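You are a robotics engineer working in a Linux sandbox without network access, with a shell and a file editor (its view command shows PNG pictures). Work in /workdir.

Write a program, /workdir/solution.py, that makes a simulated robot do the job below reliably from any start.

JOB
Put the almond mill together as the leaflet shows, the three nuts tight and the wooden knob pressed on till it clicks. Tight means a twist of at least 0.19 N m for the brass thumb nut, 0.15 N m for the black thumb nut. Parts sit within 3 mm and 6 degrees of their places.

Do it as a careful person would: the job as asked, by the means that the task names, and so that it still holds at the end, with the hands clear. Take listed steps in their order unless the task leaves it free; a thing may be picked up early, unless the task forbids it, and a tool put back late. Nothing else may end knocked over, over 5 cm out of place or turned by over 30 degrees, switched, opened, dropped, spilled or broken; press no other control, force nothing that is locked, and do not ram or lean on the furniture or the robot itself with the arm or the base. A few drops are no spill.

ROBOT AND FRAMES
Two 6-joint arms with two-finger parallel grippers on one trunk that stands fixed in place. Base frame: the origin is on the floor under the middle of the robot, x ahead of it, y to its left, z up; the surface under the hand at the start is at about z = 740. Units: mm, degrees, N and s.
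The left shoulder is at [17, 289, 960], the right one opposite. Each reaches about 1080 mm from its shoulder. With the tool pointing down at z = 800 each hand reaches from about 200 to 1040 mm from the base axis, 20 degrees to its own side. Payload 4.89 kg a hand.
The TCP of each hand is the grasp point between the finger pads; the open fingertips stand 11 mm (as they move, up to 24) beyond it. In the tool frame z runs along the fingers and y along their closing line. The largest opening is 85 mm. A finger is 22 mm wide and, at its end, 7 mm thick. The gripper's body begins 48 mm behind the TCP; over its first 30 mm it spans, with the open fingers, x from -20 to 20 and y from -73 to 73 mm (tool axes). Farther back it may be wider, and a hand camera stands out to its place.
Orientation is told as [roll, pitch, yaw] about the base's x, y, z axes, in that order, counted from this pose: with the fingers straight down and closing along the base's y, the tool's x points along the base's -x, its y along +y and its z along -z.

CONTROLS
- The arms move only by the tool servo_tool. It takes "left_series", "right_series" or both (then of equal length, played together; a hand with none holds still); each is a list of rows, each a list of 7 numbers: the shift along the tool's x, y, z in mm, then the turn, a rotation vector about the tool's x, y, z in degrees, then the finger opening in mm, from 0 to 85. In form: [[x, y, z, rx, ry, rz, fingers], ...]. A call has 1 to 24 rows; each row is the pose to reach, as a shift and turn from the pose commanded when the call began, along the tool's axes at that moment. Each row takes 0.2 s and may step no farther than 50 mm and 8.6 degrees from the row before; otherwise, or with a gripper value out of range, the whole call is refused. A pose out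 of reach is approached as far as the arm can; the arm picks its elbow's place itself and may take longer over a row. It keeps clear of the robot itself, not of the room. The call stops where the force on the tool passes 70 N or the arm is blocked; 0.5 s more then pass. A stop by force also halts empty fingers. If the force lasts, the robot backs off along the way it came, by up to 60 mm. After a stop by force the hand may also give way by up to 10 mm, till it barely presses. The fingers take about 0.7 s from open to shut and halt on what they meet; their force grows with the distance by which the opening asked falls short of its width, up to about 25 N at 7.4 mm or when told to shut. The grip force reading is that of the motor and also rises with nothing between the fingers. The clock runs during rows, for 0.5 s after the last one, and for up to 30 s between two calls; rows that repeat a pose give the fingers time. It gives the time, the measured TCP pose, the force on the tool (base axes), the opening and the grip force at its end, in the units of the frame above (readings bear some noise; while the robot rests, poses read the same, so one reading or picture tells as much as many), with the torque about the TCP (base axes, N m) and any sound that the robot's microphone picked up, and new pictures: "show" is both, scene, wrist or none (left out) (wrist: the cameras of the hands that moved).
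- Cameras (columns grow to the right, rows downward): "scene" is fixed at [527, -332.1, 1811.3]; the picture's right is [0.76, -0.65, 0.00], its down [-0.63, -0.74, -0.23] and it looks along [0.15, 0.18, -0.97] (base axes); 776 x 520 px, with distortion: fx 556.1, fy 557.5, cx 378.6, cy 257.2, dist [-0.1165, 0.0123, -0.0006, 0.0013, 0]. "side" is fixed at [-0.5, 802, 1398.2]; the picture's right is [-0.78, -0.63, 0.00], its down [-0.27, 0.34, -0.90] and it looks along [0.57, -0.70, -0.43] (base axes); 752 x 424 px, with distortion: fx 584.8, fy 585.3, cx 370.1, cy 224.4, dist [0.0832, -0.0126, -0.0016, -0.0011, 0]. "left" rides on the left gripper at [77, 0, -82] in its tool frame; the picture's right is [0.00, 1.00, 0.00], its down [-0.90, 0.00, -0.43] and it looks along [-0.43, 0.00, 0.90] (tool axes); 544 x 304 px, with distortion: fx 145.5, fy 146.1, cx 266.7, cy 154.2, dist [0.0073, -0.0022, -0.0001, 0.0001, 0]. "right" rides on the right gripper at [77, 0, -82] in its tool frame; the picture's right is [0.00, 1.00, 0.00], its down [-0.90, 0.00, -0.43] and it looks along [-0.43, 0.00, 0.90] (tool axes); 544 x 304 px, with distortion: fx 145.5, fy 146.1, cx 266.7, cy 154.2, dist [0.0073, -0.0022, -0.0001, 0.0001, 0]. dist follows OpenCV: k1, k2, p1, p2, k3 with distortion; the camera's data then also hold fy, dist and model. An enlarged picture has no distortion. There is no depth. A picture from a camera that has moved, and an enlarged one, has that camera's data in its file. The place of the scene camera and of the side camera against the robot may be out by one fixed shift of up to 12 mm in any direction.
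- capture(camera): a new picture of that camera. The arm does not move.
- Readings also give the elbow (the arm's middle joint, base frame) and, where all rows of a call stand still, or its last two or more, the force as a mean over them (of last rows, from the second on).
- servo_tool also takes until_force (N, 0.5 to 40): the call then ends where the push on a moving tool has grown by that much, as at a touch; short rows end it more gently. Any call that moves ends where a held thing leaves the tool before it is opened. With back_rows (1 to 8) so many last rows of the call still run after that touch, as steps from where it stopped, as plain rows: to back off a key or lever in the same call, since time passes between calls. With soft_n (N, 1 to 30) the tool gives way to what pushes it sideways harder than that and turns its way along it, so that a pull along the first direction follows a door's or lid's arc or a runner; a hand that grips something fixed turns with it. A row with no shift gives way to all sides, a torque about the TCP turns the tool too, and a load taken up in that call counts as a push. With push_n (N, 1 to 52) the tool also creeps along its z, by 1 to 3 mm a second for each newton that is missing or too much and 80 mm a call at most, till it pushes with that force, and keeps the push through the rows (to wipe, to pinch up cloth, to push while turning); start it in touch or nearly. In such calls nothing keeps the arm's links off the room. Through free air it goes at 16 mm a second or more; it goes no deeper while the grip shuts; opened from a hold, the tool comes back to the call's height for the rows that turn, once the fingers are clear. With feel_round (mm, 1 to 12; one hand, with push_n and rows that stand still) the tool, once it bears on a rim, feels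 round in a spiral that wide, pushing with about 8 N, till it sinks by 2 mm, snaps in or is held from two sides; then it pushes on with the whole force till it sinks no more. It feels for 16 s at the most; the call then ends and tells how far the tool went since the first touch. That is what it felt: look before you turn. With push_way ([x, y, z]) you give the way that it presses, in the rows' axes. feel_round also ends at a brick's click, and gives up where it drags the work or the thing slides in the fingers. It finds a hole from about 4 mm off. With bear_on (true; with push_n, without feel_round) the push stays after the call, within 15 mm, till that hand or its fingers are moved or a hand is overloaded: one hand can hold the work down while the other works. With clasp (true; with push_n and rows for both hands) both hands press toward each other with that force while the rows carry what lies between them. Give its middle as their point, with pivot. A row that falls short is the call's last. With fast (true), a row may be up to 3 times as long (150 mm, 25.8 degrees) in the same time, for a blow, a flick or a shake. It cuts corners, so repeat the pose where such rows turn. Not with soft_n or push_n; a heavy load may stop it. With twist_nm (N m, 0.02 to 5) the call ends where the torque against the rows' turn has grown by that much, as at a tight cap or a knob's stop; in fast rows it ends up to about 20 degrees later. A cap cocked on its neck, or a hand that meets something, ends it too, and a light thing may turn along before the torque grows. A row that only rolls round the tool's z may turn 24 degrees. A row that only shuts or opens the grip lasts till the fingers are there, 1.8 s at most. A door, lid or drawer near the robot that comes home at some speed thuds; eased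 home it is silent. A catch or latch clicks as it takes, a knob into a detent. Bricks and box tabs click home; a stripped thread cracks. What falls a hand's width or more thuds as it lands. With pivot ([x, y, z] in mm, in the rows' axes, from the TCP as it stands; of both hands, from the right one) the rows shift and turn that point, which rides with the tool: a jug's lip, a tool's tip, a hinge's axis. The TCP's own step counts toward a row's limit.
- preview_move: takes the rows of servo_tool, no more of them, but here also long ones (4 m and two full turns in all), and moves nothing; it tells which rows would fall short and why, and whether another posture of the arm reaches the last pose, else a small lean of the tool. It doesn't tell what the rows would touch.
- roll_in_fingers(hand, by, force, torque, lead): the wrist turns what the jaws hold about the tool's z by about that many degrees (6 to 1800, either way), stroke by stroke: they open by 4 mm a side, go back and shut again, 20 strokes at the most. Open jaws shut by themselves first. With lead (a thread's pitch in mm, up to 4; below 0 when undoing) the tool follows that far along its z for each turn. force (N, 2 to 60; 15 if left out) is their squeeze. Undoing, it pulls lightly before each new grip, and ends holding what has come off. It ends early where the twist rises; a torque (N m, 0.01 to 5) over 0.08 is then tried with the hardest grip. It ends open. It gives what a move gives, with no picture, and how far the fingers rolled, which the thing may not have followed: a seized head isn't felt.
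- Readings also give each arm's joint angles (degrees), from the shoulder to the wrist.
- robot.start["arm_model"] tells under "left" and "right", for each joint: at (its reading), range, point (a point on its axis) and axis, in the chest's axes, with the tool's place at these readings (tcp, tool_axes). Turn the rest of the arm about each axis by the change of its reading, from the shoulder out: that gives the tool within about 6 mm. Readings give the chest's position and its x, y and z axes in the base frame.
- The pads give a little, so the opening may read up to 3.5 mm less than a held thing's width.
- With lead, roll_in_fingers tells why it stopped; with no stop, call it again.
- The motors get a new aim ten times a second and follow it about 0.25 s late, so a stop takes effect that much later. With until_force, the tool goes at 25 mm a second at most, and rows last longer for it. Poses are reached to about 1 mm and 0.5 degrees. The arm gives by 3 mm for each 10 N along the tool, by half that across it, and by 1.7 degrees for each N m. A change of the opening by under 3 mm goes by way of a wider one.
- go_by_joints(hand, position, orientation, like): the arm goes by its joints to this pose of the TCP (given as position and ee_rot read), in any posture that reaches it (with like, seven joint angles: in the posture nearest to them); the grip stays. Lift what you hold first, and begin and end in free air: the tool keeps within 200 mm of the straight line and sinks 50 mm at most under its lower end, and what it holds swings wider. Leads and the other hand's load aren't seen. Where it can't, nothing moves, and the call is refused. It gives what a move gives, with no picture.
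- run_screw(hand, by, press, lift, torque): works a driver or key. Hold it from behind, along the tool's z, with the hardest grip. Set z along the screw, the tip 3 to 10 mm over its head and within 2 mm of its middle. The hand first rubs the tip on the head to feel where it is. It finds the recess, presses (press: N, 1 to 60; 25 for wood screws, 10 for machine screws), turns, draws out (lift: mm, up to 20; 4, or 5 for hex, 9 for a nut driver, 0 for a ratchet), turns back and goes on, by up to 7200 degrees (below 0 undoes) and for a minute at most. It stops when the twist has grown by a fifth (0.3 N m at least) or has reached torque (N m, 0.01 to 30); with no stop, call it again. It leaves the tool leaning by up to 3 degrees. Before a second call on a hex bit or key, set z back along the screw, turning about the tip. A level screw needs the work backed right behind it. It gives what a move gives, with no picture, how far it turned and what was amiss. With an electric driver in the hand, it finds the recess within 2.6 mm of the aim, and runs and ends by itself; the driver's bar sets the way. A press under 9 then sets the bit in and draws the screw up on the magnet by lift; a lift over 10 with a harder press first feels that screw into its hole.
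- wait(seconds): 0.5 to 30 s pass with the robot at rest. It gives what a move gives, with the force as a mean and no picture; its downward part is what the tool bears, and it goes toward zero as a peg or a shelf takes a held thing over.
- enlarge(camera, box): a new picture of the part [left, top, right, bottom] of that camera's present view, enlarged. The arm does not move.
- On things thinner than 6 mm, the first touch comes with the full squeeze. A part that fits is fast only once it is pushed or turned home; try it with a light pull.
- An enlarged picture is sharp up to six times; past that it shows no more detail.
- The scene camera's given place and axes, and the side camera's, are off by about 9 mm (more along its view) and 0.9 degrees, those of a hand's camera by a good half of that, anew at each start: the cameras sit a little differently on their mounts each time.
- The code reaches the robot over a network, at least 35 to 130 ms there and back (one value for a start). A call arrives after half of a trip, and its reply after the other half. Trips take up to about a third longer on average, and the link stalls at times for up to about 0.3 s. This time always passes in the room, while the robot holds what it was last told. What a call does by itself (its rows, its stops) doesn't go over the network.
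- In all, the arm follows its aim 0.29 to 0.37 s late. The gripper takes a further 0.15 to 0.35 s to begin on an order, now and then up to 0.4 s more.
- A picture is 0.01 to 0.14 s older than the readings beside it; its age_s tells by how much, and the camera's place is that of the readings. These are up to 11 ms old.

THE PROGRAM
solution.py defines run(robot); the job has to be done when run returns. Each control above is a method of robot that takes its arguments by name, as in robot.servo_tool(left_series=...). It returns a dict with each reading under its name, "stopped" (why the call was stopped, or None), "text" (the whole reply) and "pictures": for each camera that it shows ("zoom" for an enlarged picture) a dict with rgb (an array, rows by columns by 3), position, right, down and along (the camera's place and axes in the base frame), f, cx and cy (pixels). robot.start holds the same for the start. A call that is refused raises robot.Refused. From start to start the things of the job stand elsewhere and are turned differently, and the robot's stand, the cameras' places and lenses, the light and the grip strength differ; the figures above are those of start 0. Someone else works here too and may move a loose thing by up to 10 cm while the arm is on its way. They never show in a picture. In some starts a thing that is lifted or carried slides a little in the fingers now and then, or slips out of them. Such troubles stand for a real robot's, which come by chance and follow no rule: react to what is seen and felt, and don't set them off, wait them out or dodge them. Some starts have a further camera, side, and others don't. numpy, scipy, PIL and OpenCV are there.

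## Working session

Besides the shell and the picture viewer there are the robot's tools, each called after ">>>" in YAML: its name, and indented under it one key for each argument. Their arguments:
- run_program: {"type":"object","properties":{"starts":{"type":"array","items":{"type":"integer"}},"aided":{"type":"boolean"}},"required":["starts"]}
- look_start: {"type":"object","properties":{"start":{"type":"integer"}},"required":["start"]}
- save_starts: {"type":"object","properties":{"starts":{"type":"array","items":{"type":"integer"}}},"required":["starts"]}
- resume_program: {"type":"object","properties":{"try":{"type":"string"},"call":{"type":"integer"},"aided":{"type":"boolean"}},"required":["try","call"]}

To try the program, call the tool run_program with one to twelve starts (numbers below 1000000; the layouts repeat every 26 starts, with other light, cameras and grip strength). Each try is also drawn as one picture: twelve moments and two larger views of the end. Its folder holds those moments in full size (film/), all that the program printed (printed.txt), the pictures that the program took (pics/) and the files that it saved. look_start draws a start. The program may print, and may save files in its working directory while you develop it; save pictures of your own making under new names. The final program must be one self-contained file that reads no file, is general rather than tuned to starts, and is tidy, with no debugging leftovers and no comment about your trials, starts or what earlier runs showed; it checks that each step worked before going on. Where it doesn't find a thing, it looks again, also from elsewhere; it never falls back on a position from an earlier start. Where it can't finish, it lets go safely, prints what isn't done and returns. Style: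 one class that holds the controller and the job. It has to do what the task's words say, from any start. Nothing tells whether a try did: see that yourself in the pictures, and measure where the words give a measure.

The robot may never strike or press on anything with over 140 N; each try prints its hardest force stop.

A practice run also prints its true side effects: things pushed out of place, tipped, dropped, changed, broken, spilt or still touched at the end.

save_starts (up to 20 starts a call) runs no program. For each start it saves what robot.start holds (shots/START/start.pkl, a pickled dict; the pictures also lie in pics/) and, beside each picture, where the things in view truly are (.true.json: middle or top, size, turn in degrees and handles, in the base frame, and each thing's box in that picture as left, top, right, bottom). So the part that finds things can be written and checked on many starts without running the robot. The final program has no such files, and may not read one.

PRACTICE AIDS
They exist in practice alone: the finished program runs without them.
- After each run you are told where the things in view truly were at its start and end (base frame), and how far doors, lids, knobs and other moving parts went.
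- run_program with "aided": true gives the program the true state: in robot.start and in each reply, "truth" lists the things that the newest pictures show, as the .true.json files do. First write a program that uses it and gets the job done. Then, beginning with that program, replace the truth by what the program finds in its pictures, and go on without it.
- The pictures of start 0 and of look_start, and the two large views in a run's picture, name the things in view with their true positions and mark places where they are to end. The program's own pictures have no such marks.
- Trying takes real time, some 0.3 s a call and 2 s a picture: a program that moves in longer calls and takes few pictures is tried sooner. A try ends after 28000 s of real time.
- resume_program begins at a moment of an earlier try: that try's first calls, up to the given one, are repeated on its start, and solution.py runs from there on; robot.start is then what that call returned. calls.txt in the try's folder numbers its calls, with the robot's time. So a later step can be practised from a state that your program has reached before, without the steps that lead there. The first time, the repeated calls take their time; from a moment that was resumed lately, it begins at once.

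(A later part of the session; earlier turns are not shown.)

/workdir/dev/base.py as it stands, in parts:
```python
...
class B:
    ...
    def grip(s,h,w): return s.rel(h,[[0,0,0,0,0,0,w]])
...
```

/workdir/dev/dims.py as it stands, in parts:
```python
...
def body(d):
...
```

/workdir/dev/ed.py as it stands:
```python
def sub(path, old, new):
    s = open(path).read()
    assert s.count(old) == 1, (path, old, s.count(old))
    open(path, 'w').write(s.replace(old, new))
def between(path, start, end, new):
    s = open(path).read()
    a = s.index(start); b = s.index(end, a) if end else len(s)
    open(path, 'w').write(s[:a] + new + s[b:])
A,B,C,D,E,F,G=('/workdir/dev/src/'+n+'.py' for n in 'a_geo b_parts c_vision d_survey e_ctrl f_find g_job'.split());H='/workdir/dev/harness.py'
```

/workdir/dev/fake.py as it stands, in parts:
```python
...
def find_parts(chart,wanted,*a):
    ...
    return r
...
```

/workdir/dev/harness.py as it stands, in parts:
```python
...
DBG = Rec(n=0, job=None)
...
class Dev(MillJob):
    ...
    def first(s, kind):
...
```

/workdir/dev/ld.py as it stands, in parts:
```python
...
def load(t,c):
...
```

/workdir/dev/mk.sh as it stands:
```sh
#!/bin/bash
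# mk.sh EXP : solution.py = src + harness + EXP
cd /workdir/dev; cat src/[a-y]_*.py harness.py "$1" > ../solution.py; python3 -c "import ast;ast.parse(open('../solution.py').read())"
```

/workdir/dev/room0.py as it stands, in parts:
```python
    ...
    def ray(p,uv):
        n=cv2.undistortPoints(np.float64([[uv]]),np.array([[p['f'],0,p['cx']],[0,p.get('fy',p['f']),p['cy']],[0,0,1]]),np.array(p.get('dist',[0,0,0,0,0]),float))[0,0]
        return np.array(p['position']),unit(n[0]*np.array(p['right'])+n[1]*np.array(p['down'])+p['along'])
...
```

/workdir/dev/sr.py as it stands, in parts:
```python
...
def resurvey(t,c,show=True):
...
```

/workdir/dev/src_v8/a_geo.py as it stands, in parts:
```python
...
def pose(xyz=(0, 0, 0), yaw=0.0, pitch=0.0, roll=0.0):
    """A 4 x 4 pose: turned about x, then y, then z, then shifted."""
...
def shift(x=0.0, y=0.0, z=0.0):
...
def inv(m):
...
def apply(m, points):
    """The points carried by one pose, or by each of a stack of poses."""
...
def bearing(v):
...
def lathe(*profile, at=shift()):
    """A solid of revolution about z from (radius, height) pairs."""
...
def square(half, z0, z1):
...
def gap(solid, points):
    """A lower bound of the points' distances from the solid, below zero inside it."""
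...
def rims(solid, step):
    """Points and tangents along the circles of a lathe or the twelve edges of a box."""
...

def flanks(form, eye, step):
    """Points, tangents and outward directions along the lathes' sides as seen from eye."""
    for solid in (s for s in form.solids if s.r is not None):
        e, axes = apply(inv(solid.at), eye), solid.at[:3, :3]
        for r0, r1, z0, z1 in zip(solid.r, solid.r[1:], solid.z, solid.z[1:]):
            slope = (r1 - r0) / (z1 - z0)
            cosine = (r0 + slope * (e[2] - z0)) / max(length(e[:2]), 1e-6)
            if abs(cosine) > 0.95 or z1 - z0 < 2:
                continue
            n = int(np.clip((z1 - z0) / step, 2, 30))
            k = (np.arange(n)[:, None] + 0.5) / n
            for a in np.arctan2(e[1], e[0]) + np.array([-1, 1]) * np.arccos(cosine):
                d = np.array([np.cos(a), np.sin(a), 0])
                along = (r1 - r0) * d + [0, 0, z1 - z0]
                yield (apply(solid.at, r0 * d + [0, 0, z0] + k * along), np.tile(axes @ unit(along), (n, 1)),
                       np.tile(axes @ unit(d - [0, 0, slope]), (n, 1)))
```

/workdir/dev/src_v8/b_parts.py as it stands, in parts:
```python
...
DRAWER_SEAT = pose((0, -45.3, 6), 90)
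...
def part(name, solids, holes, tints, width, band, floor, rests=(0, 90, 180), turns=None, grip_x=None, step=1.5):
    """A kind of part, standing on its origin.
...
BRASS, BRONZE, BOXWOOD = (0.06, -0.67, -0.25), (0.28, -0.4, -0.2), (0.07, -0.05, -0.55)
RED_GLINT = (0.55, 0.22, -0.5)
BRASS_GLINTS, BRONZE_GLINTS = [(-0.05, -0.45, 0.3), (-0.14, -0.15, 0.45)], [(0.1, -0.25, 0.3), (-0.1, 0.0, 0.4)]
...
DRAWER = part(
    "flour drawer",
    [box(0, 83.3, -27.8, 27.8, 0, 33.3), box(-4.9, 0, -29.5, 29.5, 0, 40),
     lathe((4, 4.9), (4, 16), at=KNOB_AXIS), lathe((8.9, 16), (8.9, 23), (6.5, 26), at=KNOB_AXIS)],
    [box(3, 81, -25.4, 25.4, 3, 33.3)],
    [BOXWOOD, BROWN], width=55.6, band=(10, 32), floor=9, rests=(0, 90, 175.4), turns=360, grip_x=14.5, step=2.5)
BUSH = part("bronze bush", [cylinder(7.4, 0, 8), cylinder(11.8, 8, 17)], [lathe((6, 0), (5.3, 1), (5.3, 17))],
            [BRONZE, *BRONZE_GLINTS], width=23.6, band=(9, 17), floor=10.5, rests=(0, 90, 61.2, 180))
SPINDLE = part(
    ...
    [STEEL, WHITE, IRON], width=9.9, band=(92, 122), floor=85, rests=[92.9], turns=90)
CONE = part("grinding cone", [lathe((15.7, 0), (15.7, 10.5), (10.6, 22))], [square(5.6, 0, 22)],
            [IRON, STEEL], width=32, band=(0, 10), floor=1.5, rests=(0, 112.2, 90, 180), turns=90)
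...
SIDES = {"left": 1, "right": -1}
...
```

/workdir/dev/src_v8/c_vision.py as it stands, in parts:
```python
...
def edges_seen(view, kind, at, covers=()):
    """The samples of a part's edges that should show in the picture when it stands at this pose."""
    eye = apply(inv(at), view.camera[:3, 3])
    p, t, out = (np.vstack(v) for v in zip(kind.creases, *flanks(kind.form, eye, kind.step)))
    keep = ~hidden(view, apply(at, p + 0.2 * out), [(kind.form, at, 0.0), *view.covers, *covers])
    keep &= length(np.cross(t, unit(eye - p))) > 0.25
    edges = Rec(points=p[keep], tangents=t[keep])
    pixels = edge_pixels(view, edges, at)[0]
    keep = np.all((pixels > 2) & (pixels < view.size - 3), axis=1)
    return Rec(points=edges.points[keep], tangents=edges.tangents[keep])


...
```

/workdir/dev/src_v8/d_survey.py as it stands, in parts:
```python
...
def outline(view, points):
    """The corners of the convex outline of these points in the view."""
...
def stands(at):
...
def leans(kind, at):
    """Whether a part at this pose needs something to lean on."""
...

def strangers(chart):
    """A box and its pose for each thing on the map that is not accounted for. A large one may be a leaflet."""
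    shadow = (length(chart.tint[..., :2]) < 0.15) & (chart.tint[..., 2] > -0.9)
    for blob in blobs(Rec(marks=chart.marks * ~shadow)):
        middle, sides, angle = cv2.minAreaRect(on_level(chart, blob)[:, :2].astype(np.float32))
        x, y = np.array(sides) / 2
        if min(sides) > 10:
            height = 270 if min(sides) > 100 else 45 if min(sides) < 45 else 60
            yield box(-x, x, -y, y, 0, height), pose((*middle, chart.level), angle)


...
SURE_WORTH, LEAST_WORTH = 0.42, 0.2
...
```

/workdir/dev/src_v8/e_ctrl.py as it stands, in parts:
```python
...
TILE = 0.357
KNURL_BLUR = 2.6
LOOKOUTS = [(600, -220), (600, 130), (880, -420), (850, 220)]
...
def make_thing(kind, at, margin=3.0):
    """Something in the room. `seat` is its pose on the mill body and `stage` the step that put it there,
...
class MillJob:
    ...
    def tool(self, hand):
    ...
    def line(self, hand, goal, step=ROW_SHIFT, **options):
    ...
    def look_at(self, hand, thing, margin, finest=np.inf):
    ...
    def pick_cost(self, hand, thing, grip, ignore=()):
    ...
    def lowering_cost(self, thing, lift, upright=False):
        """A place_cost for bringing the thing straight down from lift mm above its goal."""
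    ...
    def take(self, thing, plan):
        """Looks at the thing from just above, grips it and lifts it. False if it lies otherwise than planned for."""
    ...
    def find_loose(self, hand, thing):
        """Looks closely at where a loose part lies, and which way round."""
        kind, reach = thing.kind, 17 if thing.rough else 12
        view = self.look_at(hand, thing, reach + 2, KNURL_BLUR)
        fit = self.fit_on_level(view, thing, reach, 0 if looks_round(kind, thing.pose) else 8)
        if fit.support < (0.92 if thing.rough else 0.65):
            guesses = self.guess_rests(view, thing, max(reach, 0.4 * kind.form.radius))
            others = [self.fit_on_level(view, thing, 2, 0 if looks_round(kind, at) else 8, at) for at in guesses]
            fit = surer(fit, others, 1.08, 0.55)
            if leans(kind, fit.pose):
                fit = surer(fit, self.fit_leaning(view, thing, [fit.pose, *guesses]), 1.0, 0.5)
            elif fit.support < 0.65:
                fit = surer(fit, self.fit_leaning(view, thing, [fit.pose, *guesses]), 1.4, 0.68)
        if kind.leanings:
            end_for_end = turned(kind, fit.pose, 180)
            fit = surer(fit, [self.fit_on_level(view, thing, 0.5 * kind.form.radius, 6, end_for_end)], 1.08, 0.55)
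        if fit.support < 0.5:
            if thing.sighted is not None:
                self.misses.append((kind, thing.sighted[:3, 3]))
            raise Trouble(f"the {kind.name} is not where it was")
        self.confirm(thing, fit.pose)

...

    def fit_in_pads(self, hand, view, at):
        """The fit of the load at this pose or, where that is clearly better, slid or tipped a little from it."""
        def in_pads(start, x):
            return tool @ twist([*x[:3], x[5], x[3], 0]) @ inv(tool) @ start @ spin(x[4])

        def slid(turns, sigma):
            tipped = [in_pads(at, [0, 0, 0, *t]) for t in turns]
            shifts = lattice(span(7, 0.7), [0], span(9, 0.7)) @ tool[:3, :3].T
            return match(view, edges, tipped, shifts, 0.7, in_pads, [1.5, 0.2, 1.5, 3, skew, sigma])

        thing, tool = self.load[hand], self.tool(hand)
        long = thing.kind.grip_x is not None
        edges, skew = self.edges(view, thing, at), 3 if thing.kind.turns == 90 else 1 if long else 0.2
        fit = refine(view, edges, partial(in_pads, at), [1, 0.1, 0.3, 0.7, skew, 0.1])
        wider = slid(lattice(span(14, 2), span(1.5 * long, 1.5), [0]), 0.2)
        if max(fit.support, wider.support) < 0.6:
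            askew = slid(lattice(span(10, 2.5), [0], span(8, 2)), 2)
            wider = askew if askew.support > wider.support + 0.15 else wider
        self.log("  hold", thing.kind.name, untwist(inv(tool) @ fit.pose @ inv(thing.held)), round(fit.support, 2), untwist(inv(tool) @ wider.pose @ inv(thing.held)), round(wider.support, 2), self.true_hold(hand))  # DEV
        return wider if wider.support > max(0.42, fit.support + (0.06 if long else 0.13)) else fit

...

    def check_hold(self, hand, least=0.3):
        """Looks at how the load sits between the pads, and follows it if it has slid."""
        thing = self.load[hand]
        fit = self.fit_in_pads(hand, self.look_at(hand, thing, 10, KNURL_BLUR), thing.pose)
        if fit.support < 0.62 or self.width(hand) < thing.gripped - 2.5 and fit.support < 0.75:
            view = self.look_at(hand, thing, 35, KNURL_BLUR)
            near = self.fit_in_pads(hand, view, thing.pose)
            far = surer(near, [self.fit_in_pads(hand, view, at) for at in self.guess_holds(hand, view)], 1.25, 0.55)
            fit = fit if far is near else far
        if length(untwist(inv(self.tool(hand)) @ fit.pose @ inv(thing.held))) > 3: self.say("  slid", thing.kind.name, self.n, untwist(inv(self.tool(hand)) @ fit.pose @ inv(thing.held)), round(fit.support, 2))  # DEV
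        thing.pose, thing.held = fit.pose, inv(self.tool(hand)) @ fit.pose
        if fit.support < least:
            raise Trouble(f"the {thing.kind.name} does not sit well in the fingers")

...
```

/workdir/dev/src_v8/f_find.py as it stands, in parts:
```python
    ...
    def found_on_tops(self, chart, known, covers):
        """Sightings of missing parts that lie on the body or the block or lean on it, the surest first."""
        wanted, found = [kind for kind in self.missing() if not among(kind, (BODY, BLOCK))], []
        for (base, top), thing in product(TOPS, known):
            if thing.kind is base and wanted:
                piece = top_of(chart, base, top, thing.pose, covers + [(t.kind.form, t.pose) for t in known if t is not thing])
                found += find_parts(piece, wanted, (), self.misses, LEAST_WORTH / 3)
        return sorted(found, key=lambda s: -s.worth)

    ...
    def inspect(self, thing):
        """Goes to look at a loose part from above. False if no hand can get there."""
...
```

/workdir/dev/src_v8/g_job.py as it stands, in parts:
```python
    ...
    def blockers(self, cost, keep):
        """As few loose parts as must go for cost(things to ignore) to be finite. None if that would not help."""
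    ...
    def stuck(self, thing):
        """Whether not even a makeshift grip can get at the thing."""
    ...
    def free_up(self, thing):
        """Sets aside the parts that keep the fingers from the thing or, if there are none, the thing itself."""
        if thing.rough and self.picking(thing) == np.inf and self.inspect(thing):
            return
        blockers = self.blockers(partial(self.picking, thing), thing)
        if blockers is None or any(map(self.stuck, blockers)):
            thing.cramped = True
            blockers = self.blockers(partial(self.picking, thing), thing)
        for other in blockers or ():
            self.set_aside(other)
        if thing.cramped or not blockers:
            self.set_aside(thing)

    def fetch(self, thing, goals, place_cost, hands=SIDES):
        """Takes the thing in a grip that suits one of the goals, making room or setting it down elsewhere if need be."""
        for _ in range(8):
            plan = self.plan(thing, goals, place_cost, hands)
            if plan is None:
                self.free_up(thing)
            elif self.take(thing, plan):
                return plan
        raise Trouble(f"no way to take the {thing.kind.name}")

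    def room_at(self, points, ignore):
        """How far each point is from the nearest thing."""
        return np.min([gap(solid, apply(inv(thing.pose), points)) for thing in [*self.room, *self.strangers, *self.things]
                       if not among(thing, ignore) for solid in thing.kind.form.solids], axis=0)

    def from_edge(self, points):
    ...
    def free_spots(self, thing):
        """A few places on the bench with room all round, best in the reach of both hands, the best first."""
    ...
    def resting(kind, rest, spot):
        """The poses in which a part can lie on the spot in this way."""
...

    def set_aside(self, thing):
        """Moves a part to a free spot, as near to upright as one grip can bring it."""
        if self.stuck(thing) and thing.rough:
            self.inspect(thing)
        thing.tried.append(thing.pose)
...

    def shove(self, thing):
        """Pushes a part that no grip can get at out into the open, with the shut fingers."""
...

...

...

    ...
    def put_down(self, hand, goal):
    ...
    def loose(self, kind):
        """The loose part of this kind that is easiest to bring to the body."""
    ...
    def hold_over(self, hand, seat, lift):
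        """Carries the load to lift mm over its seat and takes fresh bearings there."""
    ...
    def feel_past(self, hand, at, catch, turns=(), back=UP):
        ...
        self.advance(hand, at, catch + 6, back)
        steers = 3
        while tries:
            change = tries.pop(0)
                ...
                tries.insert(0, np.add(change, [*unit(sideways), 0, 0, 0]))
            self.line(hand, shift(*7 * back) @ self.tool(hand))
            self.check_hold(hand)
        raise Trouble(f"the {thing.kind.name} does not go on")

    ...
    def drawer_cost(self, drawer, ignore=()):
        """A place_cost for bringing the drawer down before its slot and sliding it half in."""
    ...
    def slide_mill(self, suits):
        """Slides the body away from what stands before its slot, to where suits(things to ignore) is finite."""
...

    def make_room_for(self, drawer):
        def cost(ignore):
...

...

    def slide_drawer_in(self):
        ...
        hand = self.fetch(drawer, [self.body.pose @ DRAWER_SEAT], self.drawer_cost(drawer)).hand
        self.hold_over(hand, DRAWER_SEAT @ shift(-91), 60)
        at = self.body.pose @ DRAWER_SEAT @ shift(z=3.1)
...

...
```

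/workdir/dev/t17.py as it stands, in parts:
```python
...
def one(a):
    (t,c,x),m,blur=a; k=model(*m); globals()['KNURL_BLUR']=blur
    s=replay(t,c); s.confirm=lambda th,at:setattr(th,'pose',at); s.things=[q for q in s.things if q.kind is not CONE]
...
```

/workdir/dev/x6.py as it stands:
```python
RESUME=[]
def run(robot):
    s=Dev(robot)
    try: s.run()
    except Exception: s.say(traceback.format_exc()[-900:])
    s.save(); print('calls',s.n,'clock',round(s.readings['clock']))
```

View /workdir/dev/a.png

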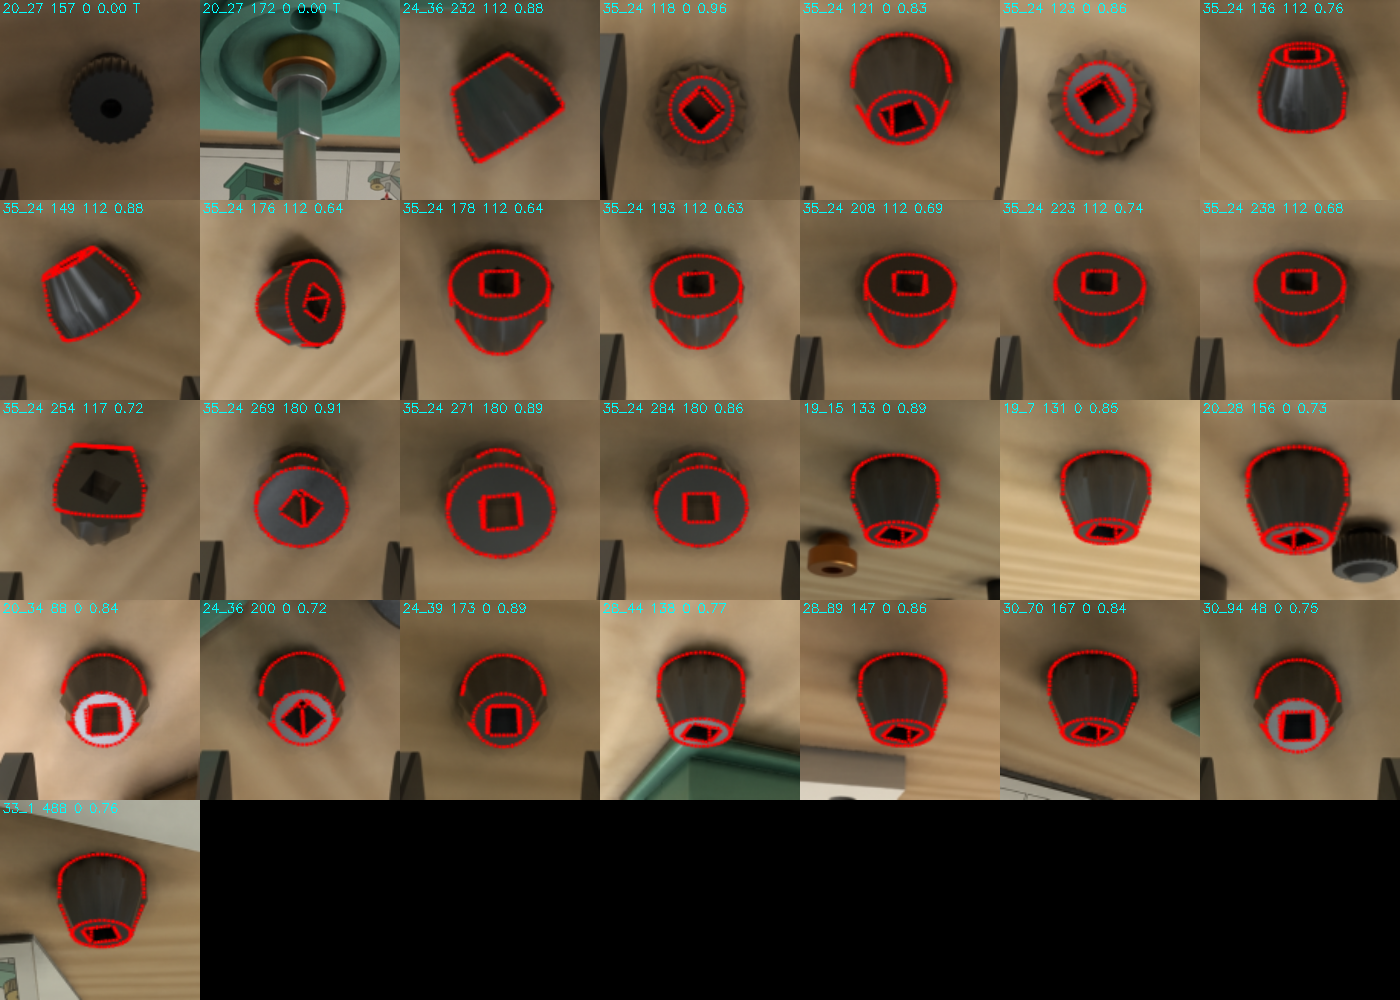

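```bash
cd /workdir/dev; python3 - <<'E'
from ed import *
sub(B,'''CONE = part("grinding cone", [lathe((15.7, 0), (15.7, 10.5), (10.6, 22))], [square(5.6, 0, 22)],''','''CONE = part("grinding cone", [lathe((15.6, 0), (15.6, 8.7), (10.5, 22))], [square(5.6, 0, 22)],''')
sub(A,'''def flanks(form, eye, step):''','''def brows(form, eye, step):
    """Points, tangents and outward directions along the lathes' soft bends, where these make the outline."""
    for solid in (s for s in form.solids if s.r is not None):
        slopes, e = np.diff(solid.r) / np.diff(solid.z), apply(inv(solid.at), eye)
        for (p, t), r, z, below, above in zip(rims(solid, step)[1:], solid.r[1:], solid.z[1:], slopes, slopes[1:]):
            out = np.cross(t, solid.at[:3, 2])
            ahead = out @ (eye - solid.at[:3, 3]) - r
            keep = ((ahead - below * (e[2] - z)) * (ahead - above * (e[2] - z)) < 0) & (0 < below - above < 0.41)
            yield p[keep], t[keep], out[keep]


def flanks(form, eye, step):''')
sub(C,'''    p, t, out = (np.vstack(v) for v in zip(kind.creases, *flanks(kind.form, eye, kind.step)))''','''    runs = [kind.creases, *flanks(kind.form, eye, kind.step), *brows(kind.form, eye, kind.step)]
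    p, t, out = (np.vstack(v) for v in zip(*runs))''')
sub(E,'''        view = self.look_at(hand, thing, reach + 2, KNURL_BLUR)''','''        view = self.look_at(hand, thing, reach + 2, RIB_BLUR if kind is CONE else KNURL_BLUR)''')
sub(E,'''KNURL_BLUR = 2.6''','''KNURL_BLUR, RIB_BLUR = 2.6, 2.0''')
E
./mk.sh x6.py; sed -i "s/globals()\['KNURL_BLUR'\]=blur/globals()['KNURL_BLUR']=blur/" t17.py; export OMP_NUM_THREADS=1; time python3 t17.py "[((15.6,8.7,10.5),2.0)]" all | cut -c1-1200; cat > /tmp/c.py <<'E'
__name__='x'
exec(open('/workdir/dev/sr.py').read())
_c=colour_miss
def colour_miss(kind,tint):
    if kind is BUSH and tint.ndim==1: print(tint,_c(kind,tint).round(2),end='; ')
    return _c(kind,tint)
s,ch=resurvey('035_start25',3,False)
E
python3 /tmp/c.py | head -1 | cut -c1-900
```

```text
(15.6, 8.7, 10.5) 2.0 mean 0.77 0:0.88(0.4) 0:0.83(0.6) 0:0.82(0.4) 0:0.86(0.5) 0:0.86(0.4) 0:0.79(0.6) 0:0.84(0.4) 0T:0.00(-0.0) 0T:0.00(-0.0) 0:0.86(0.6) 0:0.75(0.4) 0:0.81(0.4) 0:0.85(0.5) 0:0.81(0.4) 0:0.76(0.5) 0:0.87(0.4) 0:0.89(0.5) 0:0.84(0.6) 0:0.70(0.4) 0:0.71(0.6) 0:0.69(0.6) 112:0.90(0.7) 0:0.74(0.4) 0:0.88(0.4) 0:0.91(0.5) 0:0.86(0.4) 0:0.79(0.6) 0:0.78(0.5) 0:0.85(0.4) 0:0.85(0.5) 0:0.81(0.5) 0:0.82(0.5) 0:0.76(0.5) 0:0.71(0.6) 0:0.86(0.5) 0:0.87(0.5) 0:0.83(0.6) 0:0.87(0.5) 0:0.91(0.4) 0:0.73(0.4) 0:0.85(0.4) 0:0.82(0.4) 0:0.73(0.6) 0:0.75(0.3) 0:0.76(0.5) 0:0.84(0.4) 0:0.93(0.6) 0:0.80(0.6) 0:0.89(0.5) 0:0.86(0.5) 0:0.70(0.7) 0:0.84(0.4) 0:0.83(0.4) 0:0.68(0.9) 0:0.81(0.4) 0:0.80(0.6) 112:0.74(0.7) 112:0.88(0.6) 112:0.60(0.9) 112:0.61(0.6) 112:0.60(0.6) 112:0.67(0.6) 112:0.68(0.4) 112:0.65(0.7) 112:0.64(0.9) 180:0.83(0.4) 180:0.87(0.4) 180:0.81(0.6) 0:0.81(0.5)
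[-0.56  0.11 -0.2 ] 3.04; [-0.47  0.13 -0.02] 2.47; [-0.54  0.14  0.23] 2.86; [-0.45  0.12  0.09] 2.3; [-0.54  0.14  0.23] 2.86; [-0.47  0.12  0.01] 2.43; [-0.47  0.12  0.02] 2.43; [-0.44  0.09 -0.01] 2.27; [ 0.36 -0.64 -0.82] 1.55; [ 0.36 -0.64 -0.82] 1.58; [ 0.36 -0.65 -0.81] 1.62; [ 0.36 -0.66 -0.83] 1.68; [ 0.36 -0.63 -0.83] 1.54; [ 0.33 -0.46 -0.8 ] 0.96; [ 0.36 -0.63 -0.82] 1.54; [ 0.36 -0.64 -0.82] 1.55; [-0.15  0.18  0.14] 1.02; [-0.15  0.18  0.14] 1.03; [-0.15  0.18  0.14] 1.03; [-0.15  0.18  0.14] 1.03; [-0.15  0.18  0.13] 1.04; [-0.15  0.18  0.14] 1.03; [-0.15  0.18  0.14] 1.04; [-0.15  0.18  0.14] 1.02; [ 0.12 -0.16 -0.93] 1.82; [ 0.13 -0.19 -1.05] 1.89; [ 0.12 -0.19 -1.  ] 1.84; [ 0.12 -0.18 -1.03] 1.92; [ 0.13 -0.19 -1.01] 1.82; [ 0.13 -0.19 -1.01] 1.82; [ 0.14 -0.21 -1.11] 1.83; [ 0.02 -0.07 -0.51] 1.55; [-0.08  0.01 -0.21] 0.87; [ 0.01 -0.03 -0.68] 1.7; [ 0.01 -0.03 -0.68
real	2m53.985s
user	5m8.244s
sys	0m27.287s
```

View /workdir/dev/a.png

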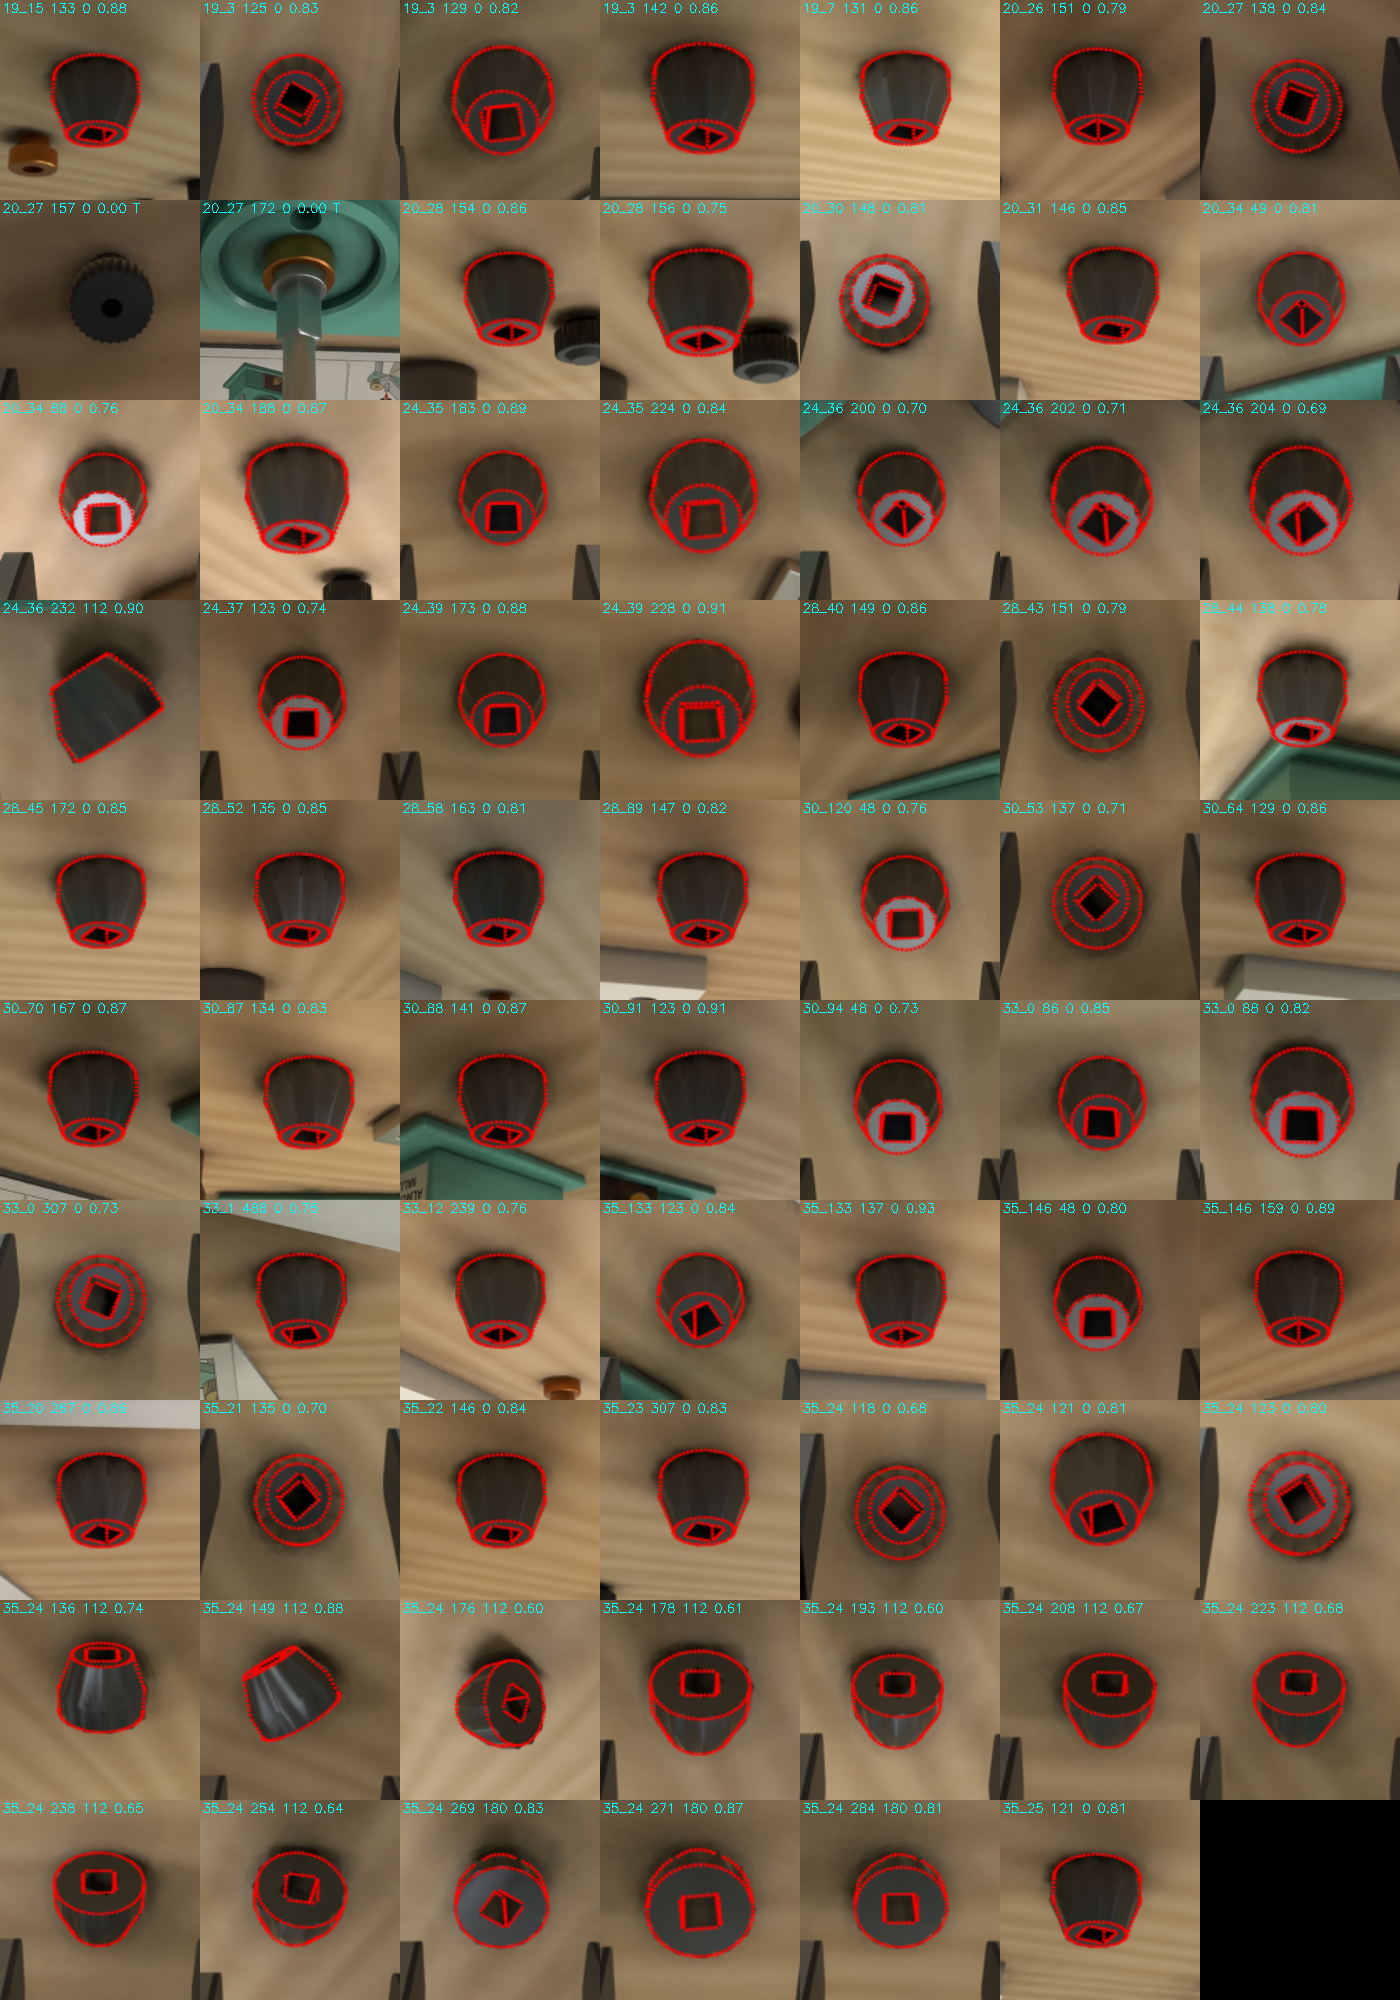

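```bash
cd /workdir/dev; sed -n '/^  at 151/,/^done the drawer/p' ../runs/035_start20/log.txt | grep -E 'travel' | cut -c1-130 | head -12; cat > /tmp/c.py <<'E'
exec(open('/workdir/dev/ld.py').read()); DBG.job=None
for c in (33,46,60,161):
    s=load('035_start20',c); d=s.first(DRAWER); home=s.body.pose@DRAWER_SEAT
    grips=s.grips(make_thing(DRAWER,home))
    def cost(ignore): return min(s.drawer_cost(d,ignore)(h,home,g.at) for h in SIDES for g in grips[:6])
    b=s.blockers(cost,d); print(c,d.pose[:3,3],round(bearing(d.pose[:3,0])),'blockers',b and [t.kind.name for t in b],[(h[0],round(bearing(g.at[:3,0])),round(g.at[2,2],2),round(s.drawer_cost(d)(h,home,g.at),1),round(s.pick_cost(h,d,g.at),1)) for h in SIDES for g in s.grips(d)[:6]])
E
python3 /tmp/c.py 2>&1 | sed 's/np.float64//g'
```

```text
153 t477 withdraw/park/travel   L [269.9, 290.1, 1059.7] [0.0, -0.2, -0.2] F[-0.7, 0.2, -0.1] T[0.0, -0.02, -0.02] w62.8  
163 t511 t_drawer/slide_drawer_in/make_room_for/set_aside/take/travel   L [448.9, -105.4, 809.3] [0.2, 0.0, -0.2] F[-0.2, 1.0, 0.1
170 t518 awer/slide_drawer_in/make_room_for/set_aside/put_down/travel   L [403.5, 100.2, 813.4] [-0.3, -0.1, 29.9] F[0.0, 0.8, -0.
176 t529 fit_drawer/slide_drawer_in/fetch/take/travel   L [403.8, 233.8, 828.6] [0.0, 0.0, -90.1] F[0.8, 0.1, 0.6] T[0.02, 0.03, -
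183 t564 fit_drawer/slide_drawer_in/hold_over/travel   L [483.0, -70.5, 834.9] [-0.2, 0.0, -179.8] F[-0.1, 0.5, -1.2] T[0.03, 0.0,
201 t589 fit_drawer/shut_drawer/travel   L [506.1, -70.0, 828.4] [7.4, -9.7, -36.5] F[0.1, 0.7, -1.1] T[0.0, 0.03, 0.0] w29.4  
202 t591 fit_drawer/shut_drawer/travel   L [497.2, -70.0, 827.5] [0.1, -15.0, 0.2] F[-0.2, 0.4, 0.1] T[-0.03, 0.0, -0.03] w29.4  
33 [365.39 -32.79 740.  ] 61 blockers ['mill crank'] [('l', 180, (-1.0), (inf), (1.3)), ('l', 0, (-1.0), (inf), (1.3)), ('l', 180, (-0.97), (inf), (1.3)), ('l', 180, (-0.97), (inf), (1.3)), ('l', 0, (-0.97), (inf), (1.3)), ('l', 0, (-0.97), (inf), (1.3)), ('r', 180, (-1.0), (inf), (1.3)), ('r', 0, (-1.0), (inf), (1.7)), ('r', 180, (-0.97), (inf), (1.3)), ('r', 180, (-0.97), (inf), (1.3)), ('r', 0, (-0.97), (inf), (1.6)), ('r', 0, (-0.97), (inf), (1.8))]
46 [369.88 -37.52 740.  ] 61 blockers ['brass thumb nut'] [('l', 180, (-1.0), (inf), (1.3)), ('l', 0, (-1.0), (inf), (1.3)), ('l', 180, (-0.97), (inf), (1.3)), ('l', 180, (-0.97), (inf), (1.3)), ('l', 0, (-0.97), (inf), (1.3)), ('l', 0, (-0.97), (inf), (1.3)), ('r', 180, (-1.0), (inf), (1.3)), ('r', 0, (-1.0), (inf), (1.6)), ('r', 180, (-0.97), (inf), (1.3)), ('r', 180, (-0.97), (inf), (1.3)), ('r', 0, (-0.97), (inf), (1.6)), ('r', 0, (-0.97), (inf), (1.8))]
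60 [405.   171.35 740.01] 90 blockers ['brass thumb nut'] [('l', 180, (-1.0), (inf), (1.3)), ('l', 0, (-1.0), (inf), (1.3)), ('l', 180, (-0.97), (inf), (1.3)), ('l', 180, (-0.97), (inf), (1.3)), ('l', 0, (-0.97), (inf), (1.3)), ('l', 0, (-0.97), (inf), (1.3)), ('r', 180, (-1.0), (inf), (1.3)), ('r', 0, (-1.0), (inf), (1.3)), ('r', 180, (-0.97), (inf), (2.0)), ('r', 180, (-0.97), (inf), (1.3)), ('r', 0, (-0.97), (inf), (1.3)), ('r', 0, (-0.97), (inf), (2.1))]
161 [405.   221.35 740.01] 90 blockers ['brass thumb nut'] [('l', 180, (-1.0), (inf), (1.3)), ('l', 0, (-1.0), (inf), (1.3)), ('l', 180, (-0.97), (inf), (1.3)), ('l', 180, (-0.97), (inf), (1.3)), ('l', 0, (-0.97), (inf), (1.3)), ('l', 0, (-0.97), (inf), (1.3)), ('r', 180, (-1.0), (inf), (1.3)), ('r', 0, (-1.0), (inf), (1.4)), ('r', 180, (-0.97), (inf), (2.1)), ('r', 180, (-0.97), (inf), (1.3)), ('r', 0, (-0.97), (inf), (1.3)), ('r', 0, (-0.97), (inf), (2.2))]
```

```bash
cd /workdir/dev; python3 - <<'E'
from ed import *
sub(B,'''RED_GLINT = (0.55, 0.22, -0.5)''','''RED_GLINT, BRONZE_SHADE = (0.55, 0.22, -0.5), (0.35, -0.58, -0.7)''')
sub(B,'''[BRONZE, *BRONZE_GLINTS], width=23.6''','''[BRONZE, BRONZE_SHADE, *BRONZE_GLINTS], width=23.6''')
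sub(F,'''                found += find_parts(piece, wanted, (), self.misses, LEAST_WORTH / 3)
''','''                found += [grounded(piece, s, base, thing.pose) for s in find_parts(piece, wanted, (), self.misses, LEAST_WORTH / 3)]
''')
sub(D,'''def strangers(chart):''','''def grounded(piece, sighting, base, at):
    """The sighting, moved along the line of sight down to the bench if it lies beside the ledge."""
    middle = apply(sighting.pose, sighting.kind.form.middle)
    below, ray = apply(inv(at), [*middle[:2], piece.level + piece.ledge - 3]), middle - piece.camera[:3, 3]
    if not leans(sighting.kind, sighting.pose) and min(gap(solid, below) for solid in base.form.solids) > 10:
        sighting.pose = shift(*-piece.ledge * ray / ray[2]) @ sighting.pose
    return sighting


def strangers(chart):''')
sub(G,'''        if thing.cramped or not blockers:
            self.set_aside(thing)

    def fetch(self, thing, goals, place_cost, hands=SIDES):
        """Takes the thing in a grip that suits one of the goals, making room or setting it down elsewhere if need be."""
        for _ in range(8):
            plan = self.plan(thing, goals, place_cost, hands)
            if plan is None:
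                self.free_up(thing)
            elif self.take(thing, plan):
                return plan
''','''        if thing.cramped or not blockers:
            self.set_aside(thing, looks=1)

    def fetch(self, thing, goals, place_cost, hands=SIDES, lane=None):
        """Takes the thing in a grip that suits one of the goals, making room or setting it down elsewhere if need be.

        lane(things to ignore) is the cost of a way to the goal that loose parts may block.
        """
        for _ in range(12):
            plan = self.plan(thing, goals, place_cost, hands)
            in_the_way = not plan and lane and self.blockers(lane, thing)
            if in_the_way:
                self.set_aside(in_the_way[0])
            elif not plan:
                self.free_up(thing)
            elif self.take(thing, plan):
                return plan
''')
between(G,'''    def set_aside(self, thing):''','''    def shove(self, thing):''','''    def set_aside(self, thing, looks=4):
        """Moves a part to a free spot, as near to upright as one grip can bring it.

        It stays where it is if this many close looks all find it otherwise than planned for.
        """
        def plan_for(rest, spot):
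            goals = [at for at in self.resting(thing.kind, rest, spot)
                     if stands(at) or all(at[:3, 2] @ old[:3, 2] < 0.8 for old in [*thing.tried, thing.pose])]
            return self.plan(thing, goals, self.lowering_cost(thing, 50))

        if self.stuck(thing) and thing.rough:
            self.inspect(thing)
        for _ in range(looks):
            plan = next(filter(None, starmap(plan_for, product(thing.kind.rests, self.free_spots(thing)))), None)
            if plan is None:
                return self.shove(thing)
            if self.take(thing, plan):
                thing.tried.append(thing.pose)
                return self.put_down(plan.hand, plan.goal)

''')
between(G,'''    def make_room_for(self, drawer):''','''        self.hold_over(hand, DRAWER_SEAT @ shift(-91), 60)''','''    def take_drawer(self):
        """Clears the lane before the slot and picks the drawer up. Returns the hand."""
        def lane(ignore):
            home, sliding = self.body.pose @ DRAWER_SEAT, self.drawer_cost(drawer, ignore)
            return min(sliding(hand, home, grip.at) for hand in SIDES for grip in grips)

        drawer, grips = self.loose(DRAWER), self.grips(make_thing(DRAWER, self.body.pose @ DRAWER_SEAT))[:6]
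        if self.blockers(lane, drawer) is None:
            self.slide_mill(lane)
        return self.fetch(drawer, [self.body.pose @ DRAWER_SEAT], self.drawer_cost(drawer), lane=lane).hand

    def slide_drawer_in(self):
        hand = self.take_drawer()
        drawer = self.load[hand]
''')
sub(E,'''    def fit_in_pads(self, hand, view, at):
        """The fit of the load at this pose or, where that is clearly better, slid or tipped a little from it."""''','''    def fit_in_pads(self, hand, view, at, doubt=False):
        """The fit of the load at this pose or, where that is clearly better, slid or tipped a little from it.

        In doubt, a long part's other fit need only be slightly better.
        """''')
sub(E,'''        return wider if wider.support > max(0.42, fit.support + (0.06 if long else 0.13)) else fit''','''        lead = 0.13 if not long else 0.01 if doubt else 0.06
        return wider if wider.support > max(0.42, fit.support + lead) else fit''')
sub(E,'''    def check_hold(self, hand, least=0.3):''','''    def check_hold(self, hand, least=0.3, doubt=False):''')
sub(E,'''self.look_at(hand, thing, 10, KNURL_BLUR), thing.pose)''','''self.look_at(hand, thing, 10, KNURL_BLUR), thing.pose, doubt)''')
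sub(G,'''        steers = 3
        while tries:''','''        steers, catches = 3, 0
        while tries:''')
sub(G,'''            self.line(hand, shift(*7 * back) @ self.tool(hand))
            self.check_hold(hand)
''','''            catches += 1
            self.line(hand, shift(*7 * back) @ self.tool(hand))
            self.check_hold(hand, doubt=catches % 3 == 0)
''')
E
head -20 src/a_geo.py; cat fake.py
```

```text
"""Puts the almond mill together in the leaflet's order. Units: mm, degrees, N."""

from functools import lru_cache, partial
from itertools import chain, product
from types import SimpleNamespace as Rec

import cv2
import numpy as np
from scipy.optimize import least_squares
from scipy.spatial.distance import cdist
from scipy.spatial.transform import Rotation

# ---------------------------------------------------------------- poses


def pose(xyz=(0, 0, 0), yaw=0.0, pitch=0.0, roll=0.0):
    """A 4 x 4 pose: turned about x, then y, then z, then shifted."""
    m = shift(*xyz)
    m[:3, :3] = Rotation.from_euler("xyz", [roll, pitch, yaw], degrees=True).as_matrix()
    return m
"kinematic fake robot for planner checks: fake.py N.."
import sys,pickle,json,time,os
os.makedirs(f'/tmp/fake{sys.argv[1]}',exist_ok=True);os.chdir(f'/tmp/fake{sys.argv[1]}')
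exec(open(os.environ.get('SOL','/workdir/solution.py')).read())
class Fake:
    class Refused(Exception): pass
    def __init__(s,n):
        d=pickle.load(open(glob.glob(f'/workdir/runs/*_start{n}/survey.pkl')[0],'rb'));s.n=n
        s.start=d['start'];s.st={k:v for k,v in s.start.items() if k not in('pictures','truth')};s.T=d['truth'];s.tiles=d['tiles'];s.k=0;s.st['text']='';s.st['stopped']=None;s.want=0;s.start.pop('truth')
    def enlarge(s,camera,box):
        s.k+=1;return dict(s.st,pictures={'zoom':s.tiles[(s.k-1)%9]})
    def wait(s,seconds): return dict(s.st)
    def servo_tool(s,**a):
        for h in SIDES:
            if h+'_series' in a:
                rows=a[h+'_series'];assert len(rows)<=24;prev=np.eye(4)
                for r in rows:
                    d=untwist(inv(prev)@twist(r));assert length(d[:3])<=50 and (length(d[3:])<=8.6 or length(d[3:5])<1e-6 and abs(d[5])<24),(d,);prev=twist(r)
                T=DBG.job.tool(h)@twist(rows[-1]);s.st[h+'_position']=T[:3,3].round(1).tolist();s.st[h+'_ee_rot']=Rotation.from_matrix((T@DOWN)[:3,:3]).as_euler('xyz',degrees=True).round(1).tolist()
                s.st[h+'_width']=rows[-1][6] or (DBG.job.load[h].gripped if DBG.job.load[h] else s.want);s.st['clock']+=.2*len(rows)+.6
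        return dict(s.st)
_fp=find_parts
def find_parts(chart,wanted,*a):
    f=f'/tmp/fp{DBG.job.robot.n}.pkl'
    if not os.path.exists(f): r=_fp(chart,wanted,*a);Pk(open(f,'wb')).dump(r);return r
    r=Up(open(f,'rb')).load()
    for q in r: strike_out(chart,q.kind.form,q.pose,12)
    return r
def true(s,thing):
    t=min((t for t in s.robot.T if t['name']==thing.kind.name),key=lambda t:length((truth_pose(t)-thing.pose)[:2,3]));at=truth_pose(t)
    if thing.pose[2,2]<-.9: at=at@pose(2*thing.kind.form.middle,pitch=180)
    if thing.kind.turns!=360: at=at@spin(0)
    if thing.kind.turns!=360:
        p=thing.kind.turns or 1;at=min((at@spin(a) for a in range(0,360,p)),key=lambda a:length(untwist(inv(a)@thing.pose)[3:]))
    return at
def fl(s,hand,thing):
    if thing.sighted is not None:
        at=true(s,thing);e=length((at-thing.pose)[:3,3]);s.errs.append(round(e));s.confirm(thing,at)
    thing.rough=False
def fb(s):
    if s.calibrated: print('slid to',s.body.pose[:3,3]);return
    hand,tool=s.vantage(s.body.pose[:3,3],[320]);s.travel(hand,tool,85);s.body.sighted=s.body.pose;s.confirm(s.body,true(s,s.body));s.park(hand)
def cal(s,h):
    n=len(list(s.views_round_body(h)));s.calibrated.append(h)
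    if n<4: print('views',h,n)
_co=MillJob.close_on
def co(s,hand,thing,tool,back,width):
    s.robot.want=width;_co(s,hand,thing,tool,back,width);s.picks.append(f"{thing.kind.name.split()[-1][:4]}:{hand[0]}{np.degrees(np.arccos(min(1,-tool[2,2]))):.0f}")
def ph(s,hand,at,back=UP,push=0): s.line(hand,s.holding(hand,at));s.heard='snap'
def fc(s,hand,turn):
    c=s.built(CRANK);s.heard='snap';return c.pose@pose((14,0,0),pitch=0 if any(t.kind is BLACK_NUT for t in s.mill()) else 12)@shift(-14)
no=lambda *a:0
Dev.find_loose=fl;Dev.find_body=fb;Dev.calibrate=cal;Dev.close_on=co;Dev.press_home=ph;Dev.find_crank=fc
for k in 'check_hold find_mill look_at check_seated find_drawer tighten save'.split(): setattr(Dev,k,no)
Dev.stop_here=lambda s:s.failed
def wh(s): s.failed=True;Pk(open(f'/tmp/fail{s.robot.n}.pkl','wb')).dump({k:v for k,v in s.__dict__.items() if k not in('robot','logf')});return '/'.join(f.name for f in traceback.extract_tb(sys.exc_info()[2])[1:])
Dev.where=wh;Dev.failed=False
for n in map(int,sys.argv[1:]):
    Dev.picks=[];Dev.errs=[];t=time.time();print('==',n);run(Fake(n));print(f'{time.time()-t:.0f}s',' '.join(Dev.picks),Dev.errs,flush=True)
```

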